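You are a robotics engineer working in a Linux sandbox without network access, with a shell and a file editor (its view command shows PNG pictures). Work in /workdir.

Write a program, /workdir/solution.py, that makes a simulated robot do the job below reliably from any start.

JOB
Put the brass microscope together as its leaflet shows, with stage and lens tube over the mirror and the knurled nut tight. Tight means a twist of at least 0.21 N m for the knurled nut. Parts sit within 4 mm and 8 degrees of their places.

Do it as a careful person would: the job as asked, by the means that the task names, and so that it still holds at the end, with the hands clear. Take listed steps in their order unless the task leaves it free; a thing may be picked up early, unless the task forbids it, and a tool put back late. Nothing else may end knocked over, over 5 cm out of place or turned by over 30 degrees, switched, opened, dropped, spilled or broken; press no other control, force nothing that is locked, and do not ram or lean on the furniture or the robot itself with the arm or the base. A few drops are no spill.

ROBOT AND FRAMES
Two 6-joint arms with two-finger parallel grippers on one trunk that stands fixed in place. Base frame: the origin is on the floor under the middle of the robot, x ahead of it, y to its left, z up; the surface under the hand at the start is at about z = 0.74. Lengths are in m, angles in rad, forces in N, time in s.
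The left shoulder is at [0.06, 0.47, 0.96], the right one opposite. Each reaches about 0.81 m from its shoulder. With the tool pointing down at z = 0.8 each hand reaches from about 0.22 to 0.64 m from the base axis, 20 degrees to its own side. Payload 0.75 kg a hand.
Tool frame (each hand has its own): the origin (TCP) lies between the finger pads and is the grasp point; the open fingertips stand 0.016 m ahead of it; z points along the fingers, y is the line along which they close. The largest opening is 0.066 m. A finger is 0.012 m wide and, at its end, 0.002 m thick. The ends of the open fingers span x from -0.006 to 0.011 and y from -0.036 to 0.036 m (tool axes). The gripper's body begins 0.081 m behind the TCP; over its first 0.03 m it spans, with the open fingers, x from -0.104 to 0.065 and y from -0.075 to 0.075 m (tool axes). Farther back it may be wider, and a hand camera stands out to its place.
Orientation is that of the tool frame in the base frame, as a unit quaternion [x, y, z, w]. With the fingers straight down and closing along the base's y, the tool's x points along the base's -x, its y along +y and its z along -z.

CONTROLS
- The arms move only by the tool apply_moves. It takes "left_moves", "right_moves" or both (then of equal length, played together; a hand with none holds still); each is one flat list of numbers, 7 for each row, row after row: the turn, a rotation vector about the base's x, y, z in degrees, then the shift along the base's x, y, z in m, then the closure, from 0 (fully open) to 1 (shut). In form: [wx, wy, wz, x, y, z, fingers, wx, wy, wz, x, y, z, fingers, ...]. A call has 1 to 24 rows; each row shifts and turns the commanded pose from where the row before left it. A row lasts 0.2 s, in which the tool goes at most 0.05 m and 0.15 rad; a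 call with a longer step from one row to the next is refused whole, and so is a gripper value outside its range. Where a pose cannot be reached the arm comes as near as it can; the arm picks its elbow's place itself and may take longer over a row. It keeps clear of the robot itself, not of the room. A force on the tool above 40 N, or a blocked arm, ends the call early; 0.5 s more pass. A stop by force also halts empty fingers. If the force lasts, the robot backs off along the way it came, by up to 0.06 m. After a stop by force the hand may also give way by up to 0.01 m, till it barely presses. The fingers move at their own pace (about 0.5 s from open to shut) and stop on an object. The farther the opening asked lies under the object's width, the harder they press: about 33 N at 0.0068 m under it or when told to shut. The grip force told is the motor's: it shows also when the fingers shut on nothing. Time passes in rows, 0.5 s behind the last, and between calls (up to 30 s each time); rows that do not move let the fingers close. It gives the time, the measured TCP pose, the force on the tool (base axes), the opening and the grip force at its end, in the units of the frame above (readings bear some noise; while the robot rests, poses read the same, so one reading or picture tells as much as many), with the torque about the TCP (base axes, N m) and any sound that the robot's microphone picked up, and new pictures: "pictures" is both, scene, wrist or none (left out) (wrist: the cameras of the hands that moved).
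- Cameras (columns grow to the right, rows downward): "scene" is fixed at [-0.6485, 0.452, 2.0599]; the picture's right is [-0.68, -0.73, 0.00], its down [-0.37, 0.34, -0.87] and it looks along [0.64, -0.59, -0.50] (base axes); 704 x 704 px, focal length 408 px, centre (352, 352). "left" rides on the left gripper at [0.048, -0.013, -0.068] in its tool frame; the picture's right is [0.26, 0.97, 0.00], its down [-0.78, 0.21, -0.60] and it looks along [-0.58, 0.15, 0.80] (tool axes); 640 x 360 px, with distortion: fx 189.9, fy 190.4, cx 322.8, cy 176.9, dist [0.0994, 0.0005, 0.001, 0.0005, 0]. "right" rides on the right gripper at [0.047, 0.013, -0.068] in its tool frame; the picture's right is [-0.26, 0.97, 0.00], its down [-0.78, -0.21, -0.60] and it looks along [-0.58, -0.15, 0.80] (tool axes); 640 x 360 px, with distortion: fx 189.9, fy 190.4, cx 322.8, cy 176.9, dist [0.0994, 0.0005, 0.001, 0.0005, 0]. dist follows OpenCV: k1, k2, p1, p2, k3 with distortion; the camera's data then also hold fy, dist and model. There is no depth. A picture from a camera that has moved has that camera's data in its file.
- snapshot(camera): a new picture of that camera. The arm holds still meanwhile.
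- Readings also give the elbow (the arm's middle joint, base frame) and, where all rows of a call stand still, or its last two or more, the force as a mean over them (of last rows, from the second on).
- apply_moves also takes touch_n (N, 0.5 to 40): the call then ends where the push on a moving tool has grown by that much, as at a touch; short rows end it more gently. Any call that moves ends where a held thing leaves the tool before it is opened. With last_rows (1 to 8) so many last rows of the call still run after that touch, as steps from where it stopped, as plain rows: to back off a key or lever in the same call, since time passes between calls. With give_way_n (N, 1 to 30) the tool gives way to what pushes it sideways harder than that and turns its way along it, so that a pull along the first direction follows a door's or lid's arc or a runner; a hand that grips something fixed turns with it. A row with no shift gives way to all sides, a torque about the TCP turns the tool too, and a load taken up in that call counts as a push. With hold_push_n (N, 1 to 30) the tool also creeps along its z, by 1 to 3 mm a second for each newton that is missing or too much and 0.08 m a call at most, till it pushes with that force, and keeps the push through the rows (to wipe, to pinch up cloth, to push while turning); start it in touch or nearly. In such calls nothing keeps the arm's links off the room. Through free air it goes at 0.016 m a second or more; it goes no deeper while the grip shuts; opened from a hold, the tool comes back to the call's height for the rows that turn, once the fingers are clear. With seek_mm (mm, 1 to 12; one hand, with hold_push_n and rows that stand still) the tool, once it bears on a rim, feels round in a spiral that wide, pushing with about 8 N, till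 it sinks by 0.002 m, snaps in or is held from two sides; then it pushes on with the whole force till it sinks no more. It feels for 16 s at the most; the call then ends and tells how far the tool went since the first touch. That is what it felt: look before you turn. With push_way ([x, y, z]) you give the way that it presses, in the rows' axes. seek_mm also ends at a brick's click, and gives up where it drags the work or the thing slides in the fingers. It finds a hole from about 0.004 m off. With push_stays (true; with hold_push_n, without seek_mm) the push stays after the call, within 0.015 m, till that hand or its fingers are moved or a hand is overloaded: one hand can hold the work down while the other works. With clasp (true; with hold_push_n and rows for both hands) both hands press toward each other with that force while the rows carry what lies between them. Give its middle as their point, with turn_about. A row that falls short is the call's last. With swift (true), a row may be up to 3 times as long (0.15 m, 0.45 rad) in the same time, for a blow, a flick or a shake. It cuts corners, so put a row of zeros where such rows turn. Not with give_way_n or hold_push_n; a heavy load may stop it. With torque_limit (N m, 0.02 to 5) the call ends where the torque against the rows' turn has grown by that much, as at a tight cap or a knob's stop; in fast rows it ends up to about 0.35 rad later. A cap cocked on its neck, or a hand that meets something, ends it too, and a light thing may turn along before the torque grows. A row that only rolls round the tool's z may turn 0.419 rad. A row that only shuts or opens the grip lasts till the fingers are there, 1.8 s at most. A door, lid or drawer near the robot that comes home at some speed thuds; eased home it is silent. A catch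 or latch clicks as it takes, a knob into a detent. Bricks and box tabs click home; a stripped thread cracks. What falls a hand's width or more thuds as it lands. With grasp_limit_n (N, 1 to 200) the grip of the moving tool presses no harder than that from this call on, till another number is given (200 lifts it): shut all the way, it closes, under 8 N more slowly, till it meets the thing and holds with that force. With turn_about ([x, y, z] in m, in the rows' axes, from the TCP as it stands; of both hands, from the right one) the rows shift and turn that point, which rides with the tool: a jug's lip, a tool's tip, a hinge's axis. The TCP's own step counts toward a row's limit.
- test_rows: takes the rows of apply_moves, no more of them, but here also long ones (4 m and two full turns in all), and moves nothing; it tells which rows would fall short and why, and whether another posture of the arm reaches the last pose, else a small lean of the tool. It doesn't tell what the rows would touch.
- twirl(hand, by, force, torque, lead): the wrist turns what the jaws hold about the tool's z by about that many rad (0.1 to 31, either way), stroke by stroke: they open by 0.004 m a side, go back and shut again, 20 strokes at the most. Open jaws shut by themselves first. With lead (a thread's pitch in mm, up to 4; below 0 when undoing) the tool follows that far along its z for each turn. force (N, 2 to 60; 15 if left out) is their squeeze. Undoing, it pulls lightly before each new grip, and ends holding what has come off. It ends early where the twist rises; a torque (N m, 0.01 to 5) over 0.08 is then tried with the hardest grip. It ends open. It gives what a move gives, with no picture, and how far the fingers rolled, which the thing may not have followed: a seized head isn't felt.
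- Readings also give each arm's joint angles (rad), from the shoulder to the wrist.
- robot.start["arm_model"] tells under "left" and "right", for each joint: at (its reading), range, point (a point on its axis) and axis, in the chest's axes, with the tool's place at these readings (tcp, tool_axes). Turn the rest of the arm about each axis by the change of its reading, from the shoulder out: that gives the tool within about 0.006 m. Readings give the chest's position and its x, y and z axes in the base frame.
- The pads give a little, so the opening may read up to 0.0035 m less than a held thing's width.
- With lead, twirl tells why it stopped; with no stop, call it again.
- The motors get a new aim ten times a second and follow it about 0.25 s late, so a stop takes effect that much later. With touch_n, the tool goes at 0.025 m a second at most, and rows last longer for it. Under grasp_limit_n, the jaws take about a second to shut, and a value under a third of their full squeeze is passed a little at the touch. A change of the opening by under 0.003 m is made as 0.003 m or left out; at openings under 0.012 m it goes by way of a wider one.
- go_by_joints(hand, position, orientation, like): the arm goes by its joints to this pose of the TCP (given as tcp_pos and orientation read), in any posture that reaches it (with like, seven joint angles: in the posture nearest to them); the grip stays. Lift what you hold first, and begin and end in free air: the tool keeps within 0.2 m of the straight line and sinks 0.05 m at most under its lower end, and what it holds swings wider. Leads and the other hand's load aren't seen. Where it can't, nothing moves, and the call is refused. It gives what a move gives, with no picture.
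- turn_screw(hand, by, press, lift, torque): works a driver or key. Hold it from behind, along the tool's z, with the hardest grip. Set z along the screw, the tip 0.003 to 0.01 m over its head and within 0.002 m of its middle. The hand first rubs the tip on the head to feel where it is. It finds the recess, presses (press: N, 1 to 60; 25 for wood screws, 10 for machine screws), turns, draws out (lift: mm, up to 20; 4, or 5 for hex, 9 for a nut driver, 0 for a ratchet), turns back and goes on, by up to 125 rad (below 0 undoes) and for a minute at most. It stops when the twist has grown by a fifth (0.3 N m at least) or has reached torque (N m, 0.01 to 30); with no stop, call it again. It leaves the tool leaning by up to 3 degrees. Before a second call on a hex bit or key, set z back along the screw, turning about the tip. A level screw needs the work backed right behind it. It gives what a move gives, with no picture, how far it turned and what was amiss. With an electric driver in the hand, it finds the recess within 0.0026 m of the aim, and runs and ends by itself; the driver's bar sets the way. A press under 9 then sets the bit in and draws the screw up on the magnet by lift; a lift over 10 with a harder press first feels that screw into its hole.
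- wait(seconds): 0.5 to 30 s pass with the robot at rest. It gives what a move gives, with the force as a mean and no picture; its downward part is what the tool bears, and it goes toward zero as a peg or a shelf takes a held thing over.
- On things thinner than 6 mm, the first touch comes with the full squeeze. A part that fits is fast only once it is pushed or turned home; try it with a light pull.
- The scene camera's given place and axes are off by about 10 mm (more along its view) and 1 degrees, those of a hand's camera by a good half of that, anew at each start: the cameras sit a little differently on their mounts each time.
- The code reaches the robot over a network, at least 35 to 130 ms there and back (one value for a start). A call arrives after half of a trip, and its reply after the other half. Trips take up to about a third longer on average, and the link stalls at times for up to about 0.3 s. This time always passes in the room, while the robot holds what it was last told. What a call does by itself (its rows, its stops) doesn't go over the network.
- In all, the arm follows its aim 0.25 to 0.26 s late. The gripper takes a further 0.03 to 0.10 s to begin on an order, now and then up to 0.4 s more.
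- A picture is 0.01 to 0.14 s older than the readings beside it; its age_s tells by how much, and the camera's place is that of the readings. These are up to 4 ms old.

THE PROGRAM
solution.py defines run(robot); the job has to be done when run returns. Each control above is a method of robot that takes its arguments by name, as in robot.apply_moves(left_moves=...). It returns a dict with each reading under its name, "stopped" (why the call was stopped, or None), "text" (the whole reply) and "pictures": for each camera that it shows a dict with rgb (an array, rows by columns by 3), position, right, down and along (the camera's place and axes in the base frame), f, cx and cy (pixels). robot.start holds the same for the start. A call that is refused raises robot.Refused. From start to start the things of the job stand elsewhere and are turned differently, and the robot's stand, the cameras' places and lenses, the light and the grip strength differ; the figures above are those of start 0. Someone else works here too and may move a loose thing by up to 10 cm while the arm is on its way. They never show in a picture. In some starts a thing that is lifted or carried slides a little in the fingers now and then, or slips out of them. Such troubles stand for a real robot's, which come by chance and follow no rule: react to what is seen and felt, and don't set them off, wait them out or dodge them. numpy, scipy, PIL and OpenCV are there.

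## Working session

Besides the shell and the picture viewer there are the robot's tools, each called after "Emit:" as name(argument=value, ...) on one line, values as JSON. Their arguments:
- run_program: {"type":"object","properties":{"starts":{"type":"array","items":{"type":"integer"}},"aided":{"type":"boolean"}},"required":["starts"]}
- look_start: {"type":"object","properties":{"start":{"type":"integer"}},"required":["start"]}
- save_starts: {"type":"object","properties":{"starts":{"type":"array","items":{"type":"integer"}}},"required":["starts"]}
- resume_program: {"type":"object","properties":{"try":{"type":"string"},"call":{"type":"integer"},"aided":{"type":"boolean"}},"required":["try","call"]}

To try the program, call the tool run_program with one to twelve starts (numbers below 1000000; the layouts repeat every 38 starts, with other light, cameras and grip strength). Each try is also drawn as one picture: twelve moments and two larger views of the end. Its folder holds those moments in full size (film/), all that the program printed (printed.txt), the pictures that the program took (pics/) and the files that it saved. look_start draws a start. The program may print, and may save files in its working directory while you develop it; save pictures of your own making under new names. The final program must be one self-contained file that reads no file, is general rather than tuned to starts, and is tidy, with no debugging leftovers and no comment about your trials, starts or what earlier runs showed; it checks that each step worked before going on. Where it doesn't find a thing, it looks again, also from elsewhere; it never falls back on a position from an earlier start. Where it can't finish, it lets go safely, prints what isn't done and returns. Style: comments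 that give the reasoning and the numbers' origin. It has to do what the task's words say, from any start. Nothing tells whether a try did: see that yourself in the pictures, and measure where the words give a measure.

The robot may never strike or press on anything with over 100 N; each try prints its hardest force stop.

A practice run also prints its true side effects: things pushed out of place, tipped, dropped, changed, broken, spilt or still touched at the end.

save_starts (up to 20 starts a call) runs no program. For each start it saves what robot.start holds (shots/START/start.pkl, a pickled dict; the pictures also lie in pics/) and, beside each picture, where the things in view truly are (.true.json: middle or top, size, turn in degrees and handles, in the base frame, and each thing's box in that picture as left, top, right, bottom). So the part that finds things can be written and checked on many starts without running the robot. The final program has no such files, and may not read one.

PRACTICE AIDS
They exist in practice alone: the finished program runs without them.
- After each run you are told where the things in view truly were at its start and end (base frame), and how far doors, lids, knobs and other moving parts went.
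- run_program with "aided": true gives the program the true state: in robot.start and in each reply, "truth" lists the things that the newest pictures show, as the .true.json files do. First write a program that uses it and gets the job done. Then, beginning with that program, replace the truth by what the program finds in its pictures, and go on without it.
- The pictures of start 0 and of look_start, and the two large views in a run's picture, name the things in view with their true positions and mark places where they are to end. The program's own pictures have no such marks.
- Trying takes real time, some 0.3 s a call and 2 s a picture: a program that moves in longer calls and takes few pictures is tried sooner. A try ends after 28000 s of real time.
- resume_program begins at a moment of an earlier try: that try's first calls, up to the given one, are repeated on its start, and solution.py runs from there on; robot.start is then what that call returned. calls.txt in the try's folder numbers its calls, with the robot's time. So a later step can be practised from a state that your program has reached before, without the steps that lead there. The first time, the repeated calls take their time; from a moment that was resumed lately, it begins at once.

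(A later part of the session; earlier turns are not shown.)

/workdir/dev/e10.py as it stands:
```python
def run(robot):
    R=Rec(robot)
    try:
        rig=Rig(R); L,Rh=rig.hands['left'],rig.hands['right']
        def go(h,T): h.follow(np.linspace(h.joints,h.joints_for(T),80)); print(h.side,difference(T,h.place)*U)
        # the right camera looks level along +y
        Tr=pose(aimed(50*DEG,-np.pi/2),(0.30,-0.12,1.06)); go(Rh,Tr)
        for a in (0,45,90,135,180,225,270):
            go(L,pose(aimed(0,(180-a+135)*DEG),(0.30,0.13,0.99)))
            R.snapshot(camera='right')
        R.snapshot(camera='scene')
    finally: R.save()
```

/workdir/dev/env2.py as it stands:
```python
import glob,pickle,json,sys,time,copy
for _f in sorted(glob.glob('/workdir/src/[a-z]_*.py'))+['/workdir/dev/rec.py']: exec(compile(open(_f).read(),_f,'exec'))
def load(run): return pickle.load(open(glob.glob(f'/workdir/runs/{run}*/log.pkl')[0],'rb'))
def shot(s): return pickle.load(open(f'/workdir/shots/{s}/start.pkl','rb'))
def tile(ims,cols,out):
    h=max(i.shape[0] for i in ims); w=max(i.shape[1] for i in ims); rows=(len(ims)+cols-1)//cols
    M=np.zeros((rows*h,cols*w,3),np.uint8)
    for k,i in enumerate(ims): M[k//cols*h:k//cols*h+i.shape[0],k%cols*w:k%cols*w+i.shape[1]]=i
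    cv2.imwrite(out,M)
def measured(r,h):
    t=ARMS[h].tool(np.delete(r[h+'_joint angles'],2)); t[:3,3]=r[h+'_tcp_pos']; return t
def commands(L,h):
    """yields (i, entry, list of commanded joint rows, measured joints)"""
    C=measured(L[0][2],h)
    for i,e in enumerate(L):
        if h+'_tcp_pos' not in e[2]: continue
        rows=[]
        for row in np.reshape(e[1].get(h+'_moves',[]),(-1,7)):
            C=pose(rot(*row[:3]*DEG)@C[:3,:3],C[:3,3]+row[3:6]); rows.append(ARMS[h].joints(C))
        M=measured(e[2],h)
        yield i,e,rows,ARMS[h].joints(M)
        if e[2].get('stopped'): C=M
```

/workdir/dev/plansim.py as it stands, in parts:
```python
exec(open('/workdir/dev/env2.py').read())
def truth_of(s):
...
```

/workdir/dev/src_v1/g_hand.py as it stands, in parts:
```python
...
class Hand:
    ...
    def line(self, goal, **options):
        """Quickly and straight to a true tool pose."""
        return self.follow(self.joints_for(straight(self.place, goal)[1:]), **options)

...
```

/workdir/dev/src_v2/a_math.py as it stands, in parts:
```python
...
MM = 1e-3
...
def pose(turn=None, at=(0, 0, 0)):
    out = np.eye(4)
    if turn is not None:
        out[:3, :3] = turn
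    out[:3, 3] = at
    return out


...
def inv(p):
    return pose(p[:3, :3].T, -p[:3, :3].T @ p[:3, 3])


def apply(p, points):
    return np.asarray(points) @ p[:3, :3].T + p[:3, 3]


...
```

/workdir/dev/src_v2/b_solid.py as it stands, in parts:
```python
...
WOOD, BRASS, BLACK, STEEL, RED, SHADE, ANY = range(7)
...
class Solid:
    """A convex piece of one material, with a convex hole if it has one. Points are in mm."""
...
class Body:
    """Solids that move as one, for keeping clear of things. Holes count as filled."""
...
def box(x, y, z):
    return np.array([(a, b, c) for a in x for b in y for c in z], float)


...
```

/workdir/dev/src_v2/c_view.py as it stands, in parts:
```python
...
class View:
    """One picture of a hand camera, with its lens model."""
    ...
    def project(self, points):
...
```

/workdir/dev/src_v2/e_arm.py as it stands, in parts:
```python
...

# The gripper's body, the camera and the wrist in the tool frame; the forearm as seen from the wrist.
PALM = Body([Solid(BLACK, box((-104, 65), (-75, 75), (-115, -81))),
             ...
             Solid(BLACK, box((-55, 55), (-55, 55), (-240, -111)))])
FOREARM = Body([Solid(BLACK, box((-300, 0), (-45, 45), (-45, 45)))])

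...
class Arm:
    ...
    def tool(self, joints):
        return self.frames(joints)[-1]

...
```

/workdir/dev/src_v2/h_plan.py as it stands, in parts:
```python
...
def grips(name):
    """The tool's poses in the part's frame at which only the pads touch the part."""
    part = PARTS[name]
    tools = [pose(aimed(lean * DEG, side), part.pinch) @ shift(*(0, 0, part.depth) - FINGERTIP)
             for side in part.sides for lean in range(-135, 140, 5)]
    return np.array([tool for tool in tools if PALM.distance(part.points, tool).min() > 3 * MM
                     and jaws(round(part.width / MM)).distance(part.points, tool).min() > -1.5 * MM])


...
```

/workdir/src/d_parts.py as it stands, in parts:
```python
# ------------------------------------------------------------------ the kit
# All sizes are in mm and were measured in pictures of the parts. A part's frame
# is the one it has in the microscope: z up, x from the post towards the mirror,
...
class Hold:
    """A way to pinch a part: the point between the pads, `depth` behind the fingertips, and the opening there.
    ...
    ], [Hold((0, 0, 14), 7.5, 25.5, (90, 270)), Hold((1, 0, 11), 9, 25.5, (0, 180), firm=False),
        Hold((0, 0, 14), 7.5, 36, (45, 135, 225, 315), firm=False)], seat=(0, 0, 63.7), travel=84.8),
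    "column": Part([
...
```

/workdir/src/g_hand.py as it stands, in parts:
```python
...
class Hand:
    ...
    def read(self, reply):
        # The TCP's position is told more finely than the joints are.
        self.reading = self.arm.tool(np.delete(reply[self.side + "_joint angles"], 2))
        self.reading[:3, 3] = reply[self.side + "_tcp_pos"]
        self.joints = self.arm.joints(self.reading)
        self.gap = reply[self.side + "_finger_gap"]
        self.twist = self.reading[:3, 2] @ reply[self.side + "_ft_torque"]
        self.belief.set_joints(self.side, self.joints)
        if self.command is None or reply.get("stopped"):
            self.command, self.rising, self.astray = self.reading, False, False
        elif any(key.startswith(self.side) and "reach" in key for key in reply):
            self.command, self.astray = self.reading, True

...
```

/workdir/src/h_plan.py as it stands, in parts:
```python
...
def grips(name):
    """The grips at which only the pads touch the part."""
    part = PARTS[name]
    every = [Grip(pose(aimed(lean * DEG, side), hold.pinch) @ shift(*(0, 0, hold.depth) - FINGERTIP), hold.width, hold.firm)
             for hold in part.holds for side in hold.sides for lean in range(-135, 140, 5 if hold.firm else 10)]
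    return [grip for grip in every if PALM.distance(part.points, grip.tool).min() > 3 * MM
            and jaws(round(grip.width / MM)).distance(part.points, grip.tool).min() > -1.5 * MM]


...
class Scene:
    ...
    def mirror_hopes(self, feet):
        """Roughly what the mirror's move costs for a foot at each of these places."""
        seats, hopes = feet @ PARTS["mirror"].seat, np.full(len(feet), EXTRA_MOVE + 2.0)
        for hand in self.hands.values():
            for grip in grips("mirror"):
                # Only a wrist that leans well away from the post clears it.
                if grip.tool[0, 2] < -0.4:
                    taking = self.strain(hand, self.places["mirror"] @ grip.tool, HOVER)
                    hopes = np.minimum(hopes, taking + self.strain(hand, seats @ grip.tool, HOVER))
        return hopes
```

View /workdir/pics/hand.png

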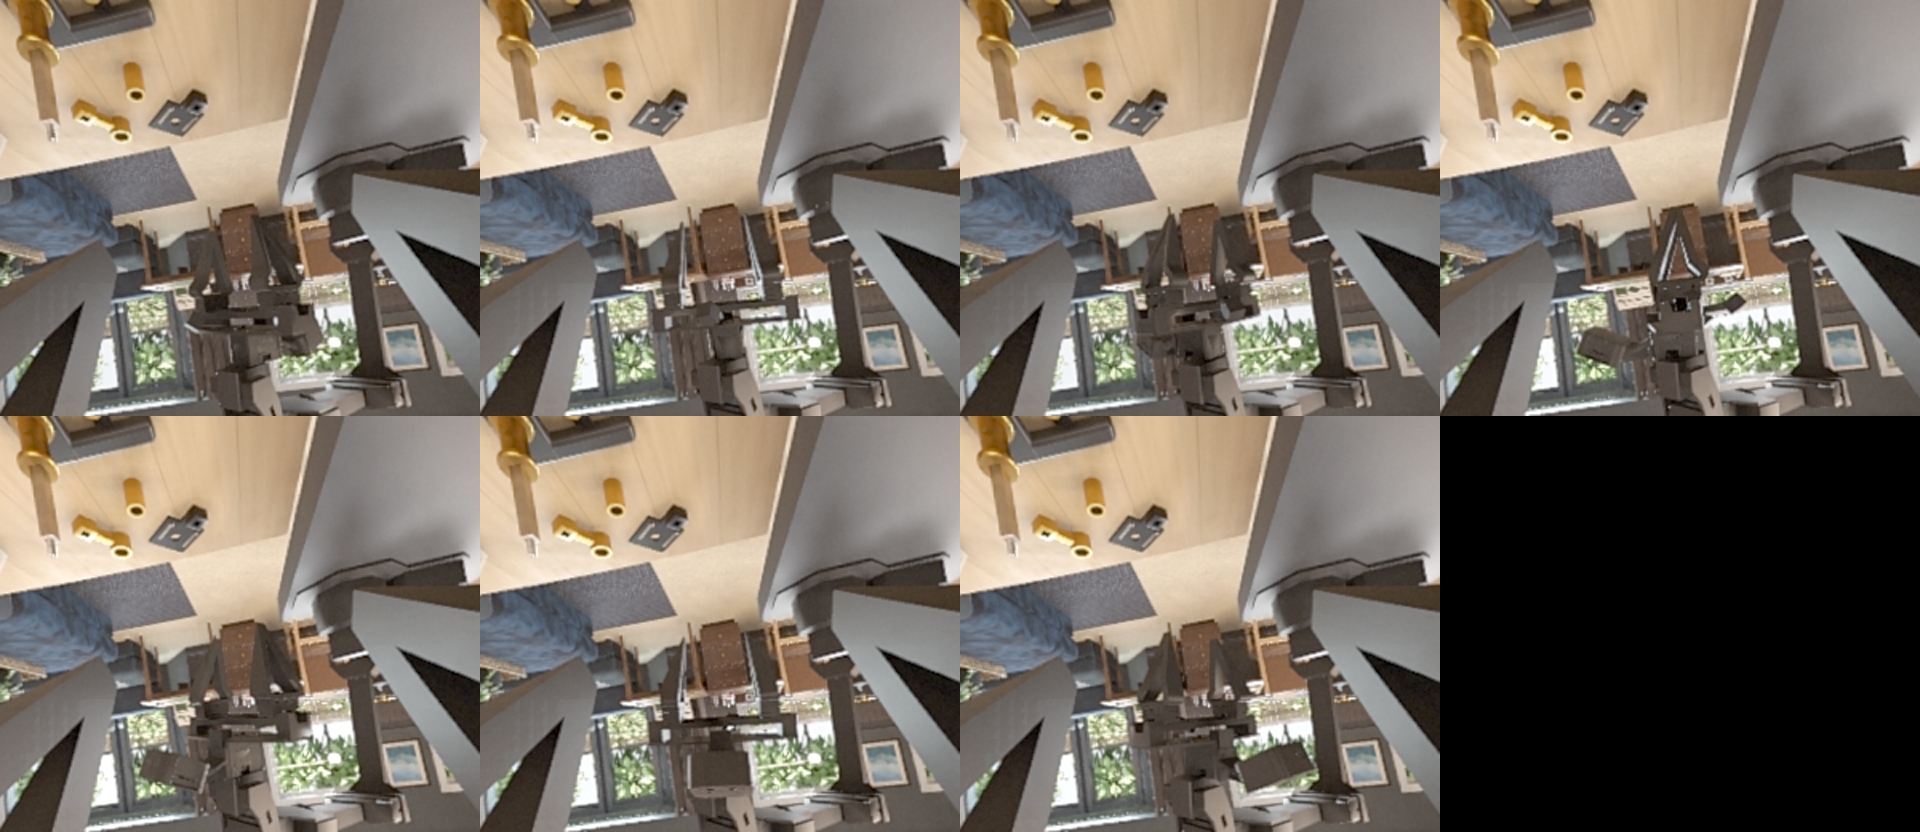

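```bash
cd /workdir; export OMP_NUM_THREADS=1; cat > /tmp/h.py <<'EOF'
exec(open('/workdir/dev/env2.py').read())
L=load('014'); ims=[]; S=[e for e in L if e[0]=='snapshot' and 'right' in e[2]['pictures']]
for k,axis in ((3,0),(1,1),(5,1)):
    r=S[k][2]; p=r['pictures']['right']; v=View(p); C=pose(np.c_[p['right'],p['down'],p['along']],p['position']); T=inv(C)@measured(r,'left')
    # rectify onto the tool's plane, then shift so that the fingertips' middle is where it belongs
    a,z=np.meshgrid(np.arange(-150,150,0.5),np.arange(-210,50,0.5)); P=np.zeros(a.shape+(3,)); P[...,axis]=a*MM; P[...,2]=z*MM
    px=v.project(apply(T,P)).astype(np.float32); im=cv2.remap(np.uint8(255*(p['rgb'][:,:,::-1]/255.)**0.5),px,None,cv2.INTER_CUBIC)
    for g in range(-140,150,20): cv2.line(im,((g+150)*2,0),((g+150)*2,520),(0,255,255) if g==0 else (255,120,0),1); cv2.putText(im,str(g),((g+150)*2-12,12),0,0.35,(0,0,255),1)
    for g in range(-200,50,20): cv2.line(im,(0,(g+210)*2),(600,(g+210)*2),(0,255,255) if g==0 else (255,120,0),1); cv2.putText(im,str(g),(0,(g+210)*2),0,0.35,(0,0,255),1)
    ims.append(im)
tile(ims,3,'/workdir/pics/hand.png')
EOF
python3 /tmp/h.py
```

```text
Traceback (most recent call last):
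  File "/tmp/h.py", line 4, in <module>
    r=S[k][2]; p=r['pictures']['right']; v=View(p); C=pose(np.c_[p['right'],p['down'],p['along']],p['position']); T=inv(C)@measured(r,'left')
                                                                                                                           ~~~~~~~~^^^^^^^^^^
  File "<string>", line 11, in measured
KeyError: 'left_joint angles'
```

View /workdir/pics/hand.png

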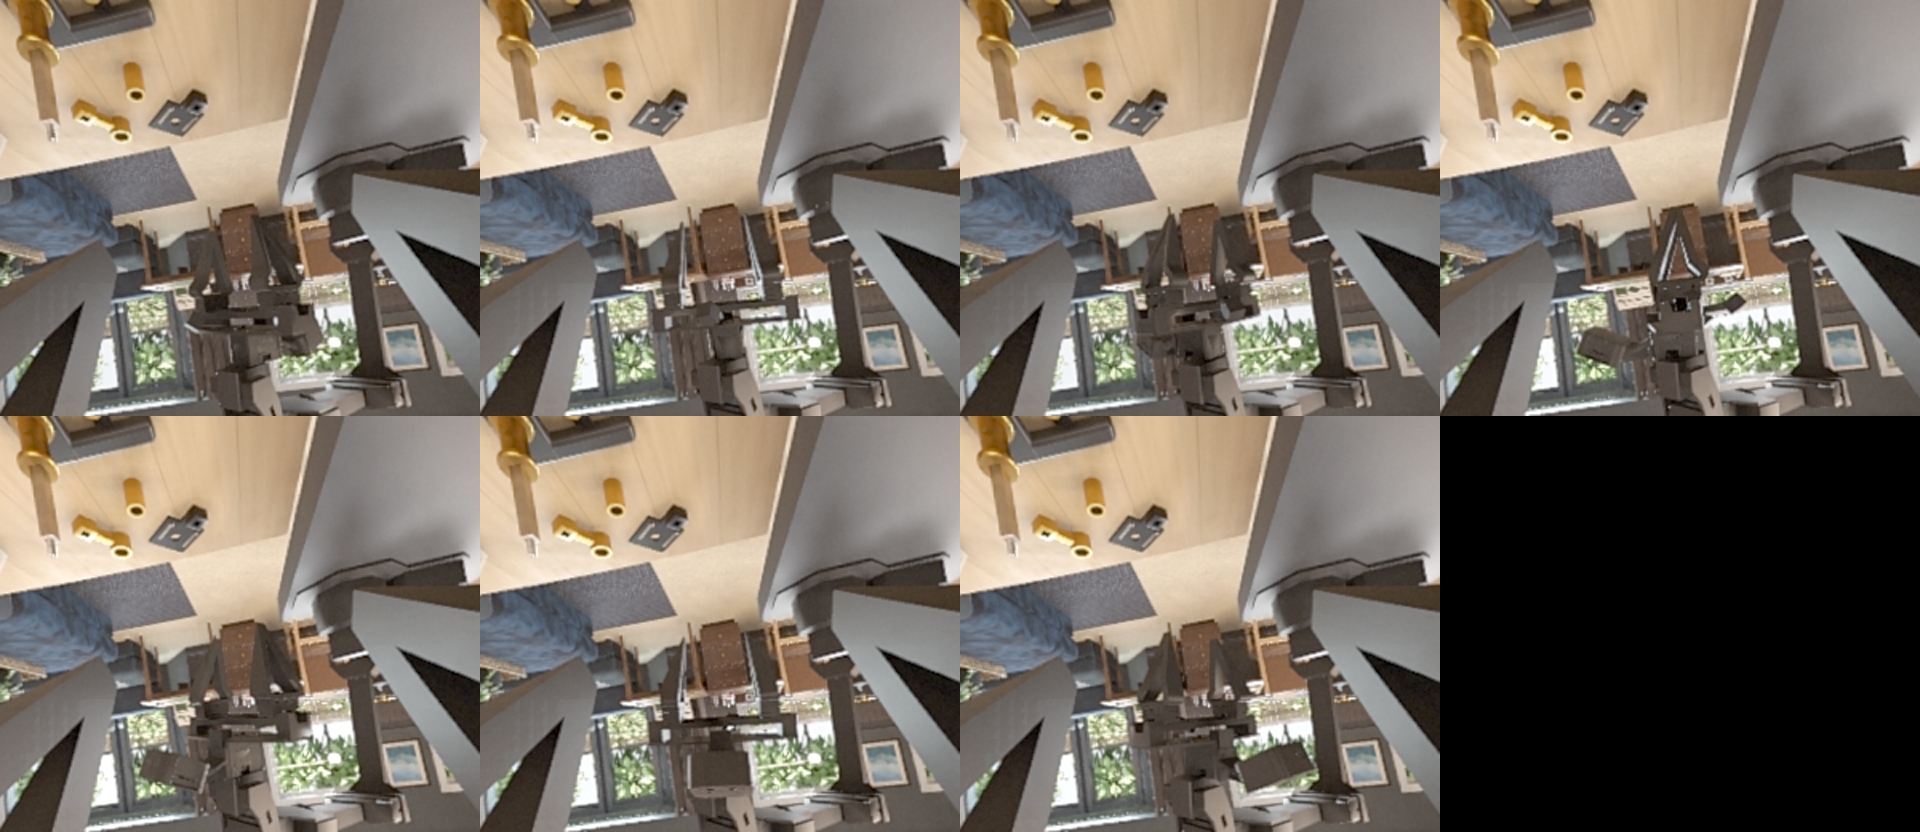

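```bash
cd /workdir; export OMP_NUM_THREADS=1; sed -i "s/S=\[e for e in L if e\[0\]=='snapshot' and 'right' in e\[2\]\['pictures'\]\]/S=[(0,0,{**L[i-1][2],**e[2]}) for i,e in enumerate(L) if e[0]=='snapshot' and 'right' in e[2]['pictures']]/" /tmp/h.py; python3 /tmp/h.py && echo ok
```

```text
ok
```

View /workdir/pics/hand.png

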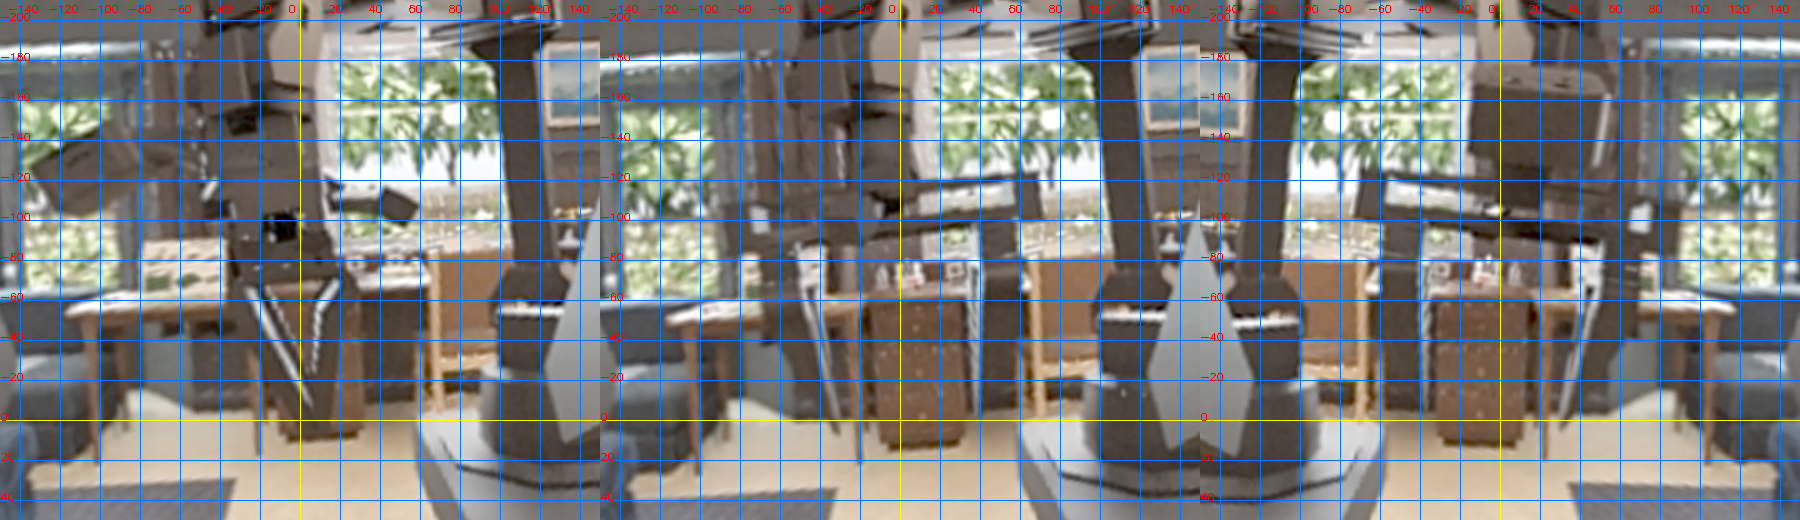

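```bash
cd /workdir; python3 - <<'EOF'
s=open('src/e_arm.py').read()
a=s.index("# The gripper's body, the camera"); b=s.index("FOREARM = Body")
s=s[:a]+'''# The fingers' rail, the camera, the bracket at the back and the wrist in the tool frame, measured in
# the other hand's pictures; then the forearm as seen from the wrist.
PALM = Body([Solid(BLACK, box((-29, 29), (-76, 76), (-114, -78))),
             Solid(BLACK, box((27, 67), (-30, 30), (-102, -66))),
             Solid(BLACK, np.vstack([box((-106, -27), (-38, 38), [-101]), box((-128, -27), (-38, 38), (-160, -130))])),
             Solid(BLACK, box((-45, 45), (-45, 45), (-240, -111)))])
'''+s[b:]
open('src/e_arm.py','w').write(s)
s=open('src/h_plan.py').read()
s=s.replace("range(-135, 140, 5 if hold.firm else 10)","range(-135, 140, 5)").replace("grip.tool[0, 2] < -0.4","grip.tool[0, 2] < -0.17").replace("leans well away","leans away")
open('src/h_plan.py','w').write(s)
s=open('src/d_parts.py').read()
s=s.replace("Hold((0, 0, 14), 7.5, 36,","Hold((0, 0, 15), 6.5, 36,")
open('src/d_parts.py','w').write(s)
EOF
export OMP_NUM_THREADS=1 OPENBLAS_NUM_THREADS=1; python3 dev/plansim.py $(seq 0 18) > /tmp/p1.txt 2>&1 & python3 dev/plansim.py $(seq 19 37) > /tmp/p2.txt 2>&1; wait; cat /tmp/p1.txt /tmp/p2.txt
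```

```text
0 2s L:foo/15(-6,0,45) R:mir/35 L:sta/5 L:col/5 L:arm/0 L:nut/40 L:tub/35 L:eye/30
1 3s L:foo/15(-6,0,45) R:mir/20 L:sta/5 L:col/25 L:arm/5 L:nut/10 L:tub/10 R:eye/25
2 2s L:foo/5(-6,-4,15) R:mir/15 L:sta/5^ L:col/0 L:arm/0 L:nut/0 R:tub/15 R:eye/25
3 3s L:foo/0(-2,-6,30) R:mir/15^ L:sta/0 L:col/5 L:arm/10 L:nut/5 L:tub/10 L:eye/5
4 11s R:arm>table/0 R:foo/40(-12,-6,0) R:mir/15 L:sta/35 R:col/30 R:arm/0 L:nut/30 R:tub/0 R:eye/0
5 7s R:foo/30(-8,-6,0) R:mir/15 L:sta>table/0 R:sta/10 R:col/0 L:arm/50 R:nut/5^ R:tub/10 R:eye/0
6 3s L:foo/15(-6,0,45) R:mir/20 L:sta/0 L:col/25 L:arm/5 L:nut/0 L:tub/10 L:eye/10
7 7s R:sta>table~/40 R:foo/20(-2,-6,0) R:mir/15 R:sta/0 R:col/5 L:arm/50 R:nut/0 R:tub/0 R:eye/5
8 2s L:foo/15(-4,2,15) L:mir/15 L:sta/0 R:col/40 L:arm/0 R:nut/45 R:tub/35 R:eye/45
9 3s L:foo/15(-8,0,0) L:mir/15 L:sta/0 L:col/0 L:arm/25 L:nut/30 L:tub/30 L:eye/0
10 3s L:col>table/20 L:foo/50(-16,6,45) R:mir/20 L:sta/0 L:col/0 L:arm/10 R:nut/40 R:tub/30 L:eye/20
11 3s L:mir/15 L:sta/10 L:col/5 NOPLAN arm L:nut/5 L:tub/30 L:eye/25
12 3s R:mir>block/25 L:mir/20 L:sta/10 L:col/15 L:arm/0 L:nut/25 L:tub/0 L:eye/0
13 5s R:foo/30(-10,6,15) R:mir/15 L:sta/5 R:col/20 L:arm>table~/30 L:arm/5 R:nut/25 R:tub/30 R:eye/15
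14 4s L:foo/25(-16,-4,15) R:mir/15 L:sta/0 L:col/0 L:arm/15 R:nut/20 R:tub/25 R:eye/15
15 7s L:nut>table/0 L:foo/25(-12,0,15) R:mir/15 L:sta/20 L:col/10 L:arm/0 L:nut/0 R:tub/30 R:eye/10
16 3s L:foo/25(-12,0,15) R:mir/15 L:sta/5 R:col/15 L:arm/0 R:nut/15 L:tub/35 R:eye/10
17 2s L:foo/5(-8,-6,30) R:mir/15^ L:sta/0 L:col/25 L:arm/5 R:nut/30 L:tub/5 L:eye/30
18 2s L:foo/15(-8,-2,45) R:mir/15 L:sta/5 L:col/25 L:arm/10 L:nut/5 R:tub/20 L:eye/15
19 3s L:foo/0(-4,-6,45) R:mir/25 L:sta/0 L:col/25 L:arm/15 R:nut/45 L:tub/5 L:eye/10
20 8s L:foo/35(-16,2,0) R:mir/15 L:sta/0 R:col/25 L:arm>table~/25 L:arm/5 R:nut/20 R:tub/20 R:eye/45
21 3s R:foo/35(-6,10,45) R:mir/15 L:sta/0 L:col/15 R:arm/35 L:nut/15 R:tub/25 L:eye/30
22 3s L:foo/15(-8,-2,30) R:mir/20 L:sta/5 R:col/30 L:arm/0 L:nut/35 L:tub/5 R:eye/20
23 2s L:foo/25(-8,2,15) R:mir/15 L:sta/5^ L:col/10 L:arm/5^ R:nut/25 R:tub/20 L:eye/15
24 5s L:foo/35(-16,4,0) R:mir/15 L:sta/5 L:col/0 L:arm/0 R:nut/25 L:tub/5 R:eye/25
25 3s R:foo/30(-6,-6,-30) R:mir/15 L:sta>table/0 R:sta/25 R:col/5 L:arm/35 R:nut/20 R:tub/30 R:eye/10
26 4s L:foo/15(-10,-4,45) R:mir/25 L:sta/5 R:col/40 L:arm>table~/20 L:arm/5 L:nut/0 L:tub/40 L:eye/25
27 7s R:foo/20(-2,-6,-15) R:mir/15 L:sta>table/0 R:sta/0 R:col/10 L:arm>table/5 R:arm/0 R:nut/0 R:tub/0 L:eye/25
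28 4s L:foo/25(-16,-2,0) R:mir/15 L:sta/0 L:col/30 L:arm/0 L:nut/15 L:tub/10 R:eye/35
29 2s L:foo/15(-6,0,45) R:mir/20 L:sta/0 R:col/35 L:arm/5 L:nut/5 L:tub/20 R:eye/25
30 3s L:mir/20 L:sta/5^ L:col/0 L:arm/0 R:nut>table/30 L:nut/5 L:tub/5 L:eye/20
31 5s L:foo/25(-12,0,0) R:mir/15 L:sta/0 R:col/15 L:arm/25 R:nut/10^ R:tub/15 R:eye/15
32 3s L:tub>table/10 L:foo/50(-16,4,45) R:mir/15 NOPLAN stage R:col/35 L:arm/5 L:nut/10^ L:tub/10 R:eye/40
33 5s L:foo/25(-4,6,45) R:mir/20 L:sta/5 L:col/5 L:arm>table~/15 L:arm/10 R:nut/45^ R:tub/30 R:eye/30
34 3s L:foo/5(-6,-2,30) R:mir/20^ L:sta/0 L:col/10 L:arm/0 L:nut/0 L:tub/15 L:eye/35
35 6s L:foo/15(-8,0,30) R:mir>seat/30 L:mir/15 L:sta/10 L:col/0 L:arm/30 R:nut/50 L:tub/0 L:eye/20^
36 2s L:mir/15 L:sta/0 L:col/15 L:arm/15^ L:nut/15 L:tub/30 L:eye/35
37 12s L:foo/25(-6,6,45) R:mir>seat/35 L:mir/15 L:sta/0 L:col/45 L:arm>table~/25 L:arm/0 L:nut/10 L:tub/5 L:eye/15
```

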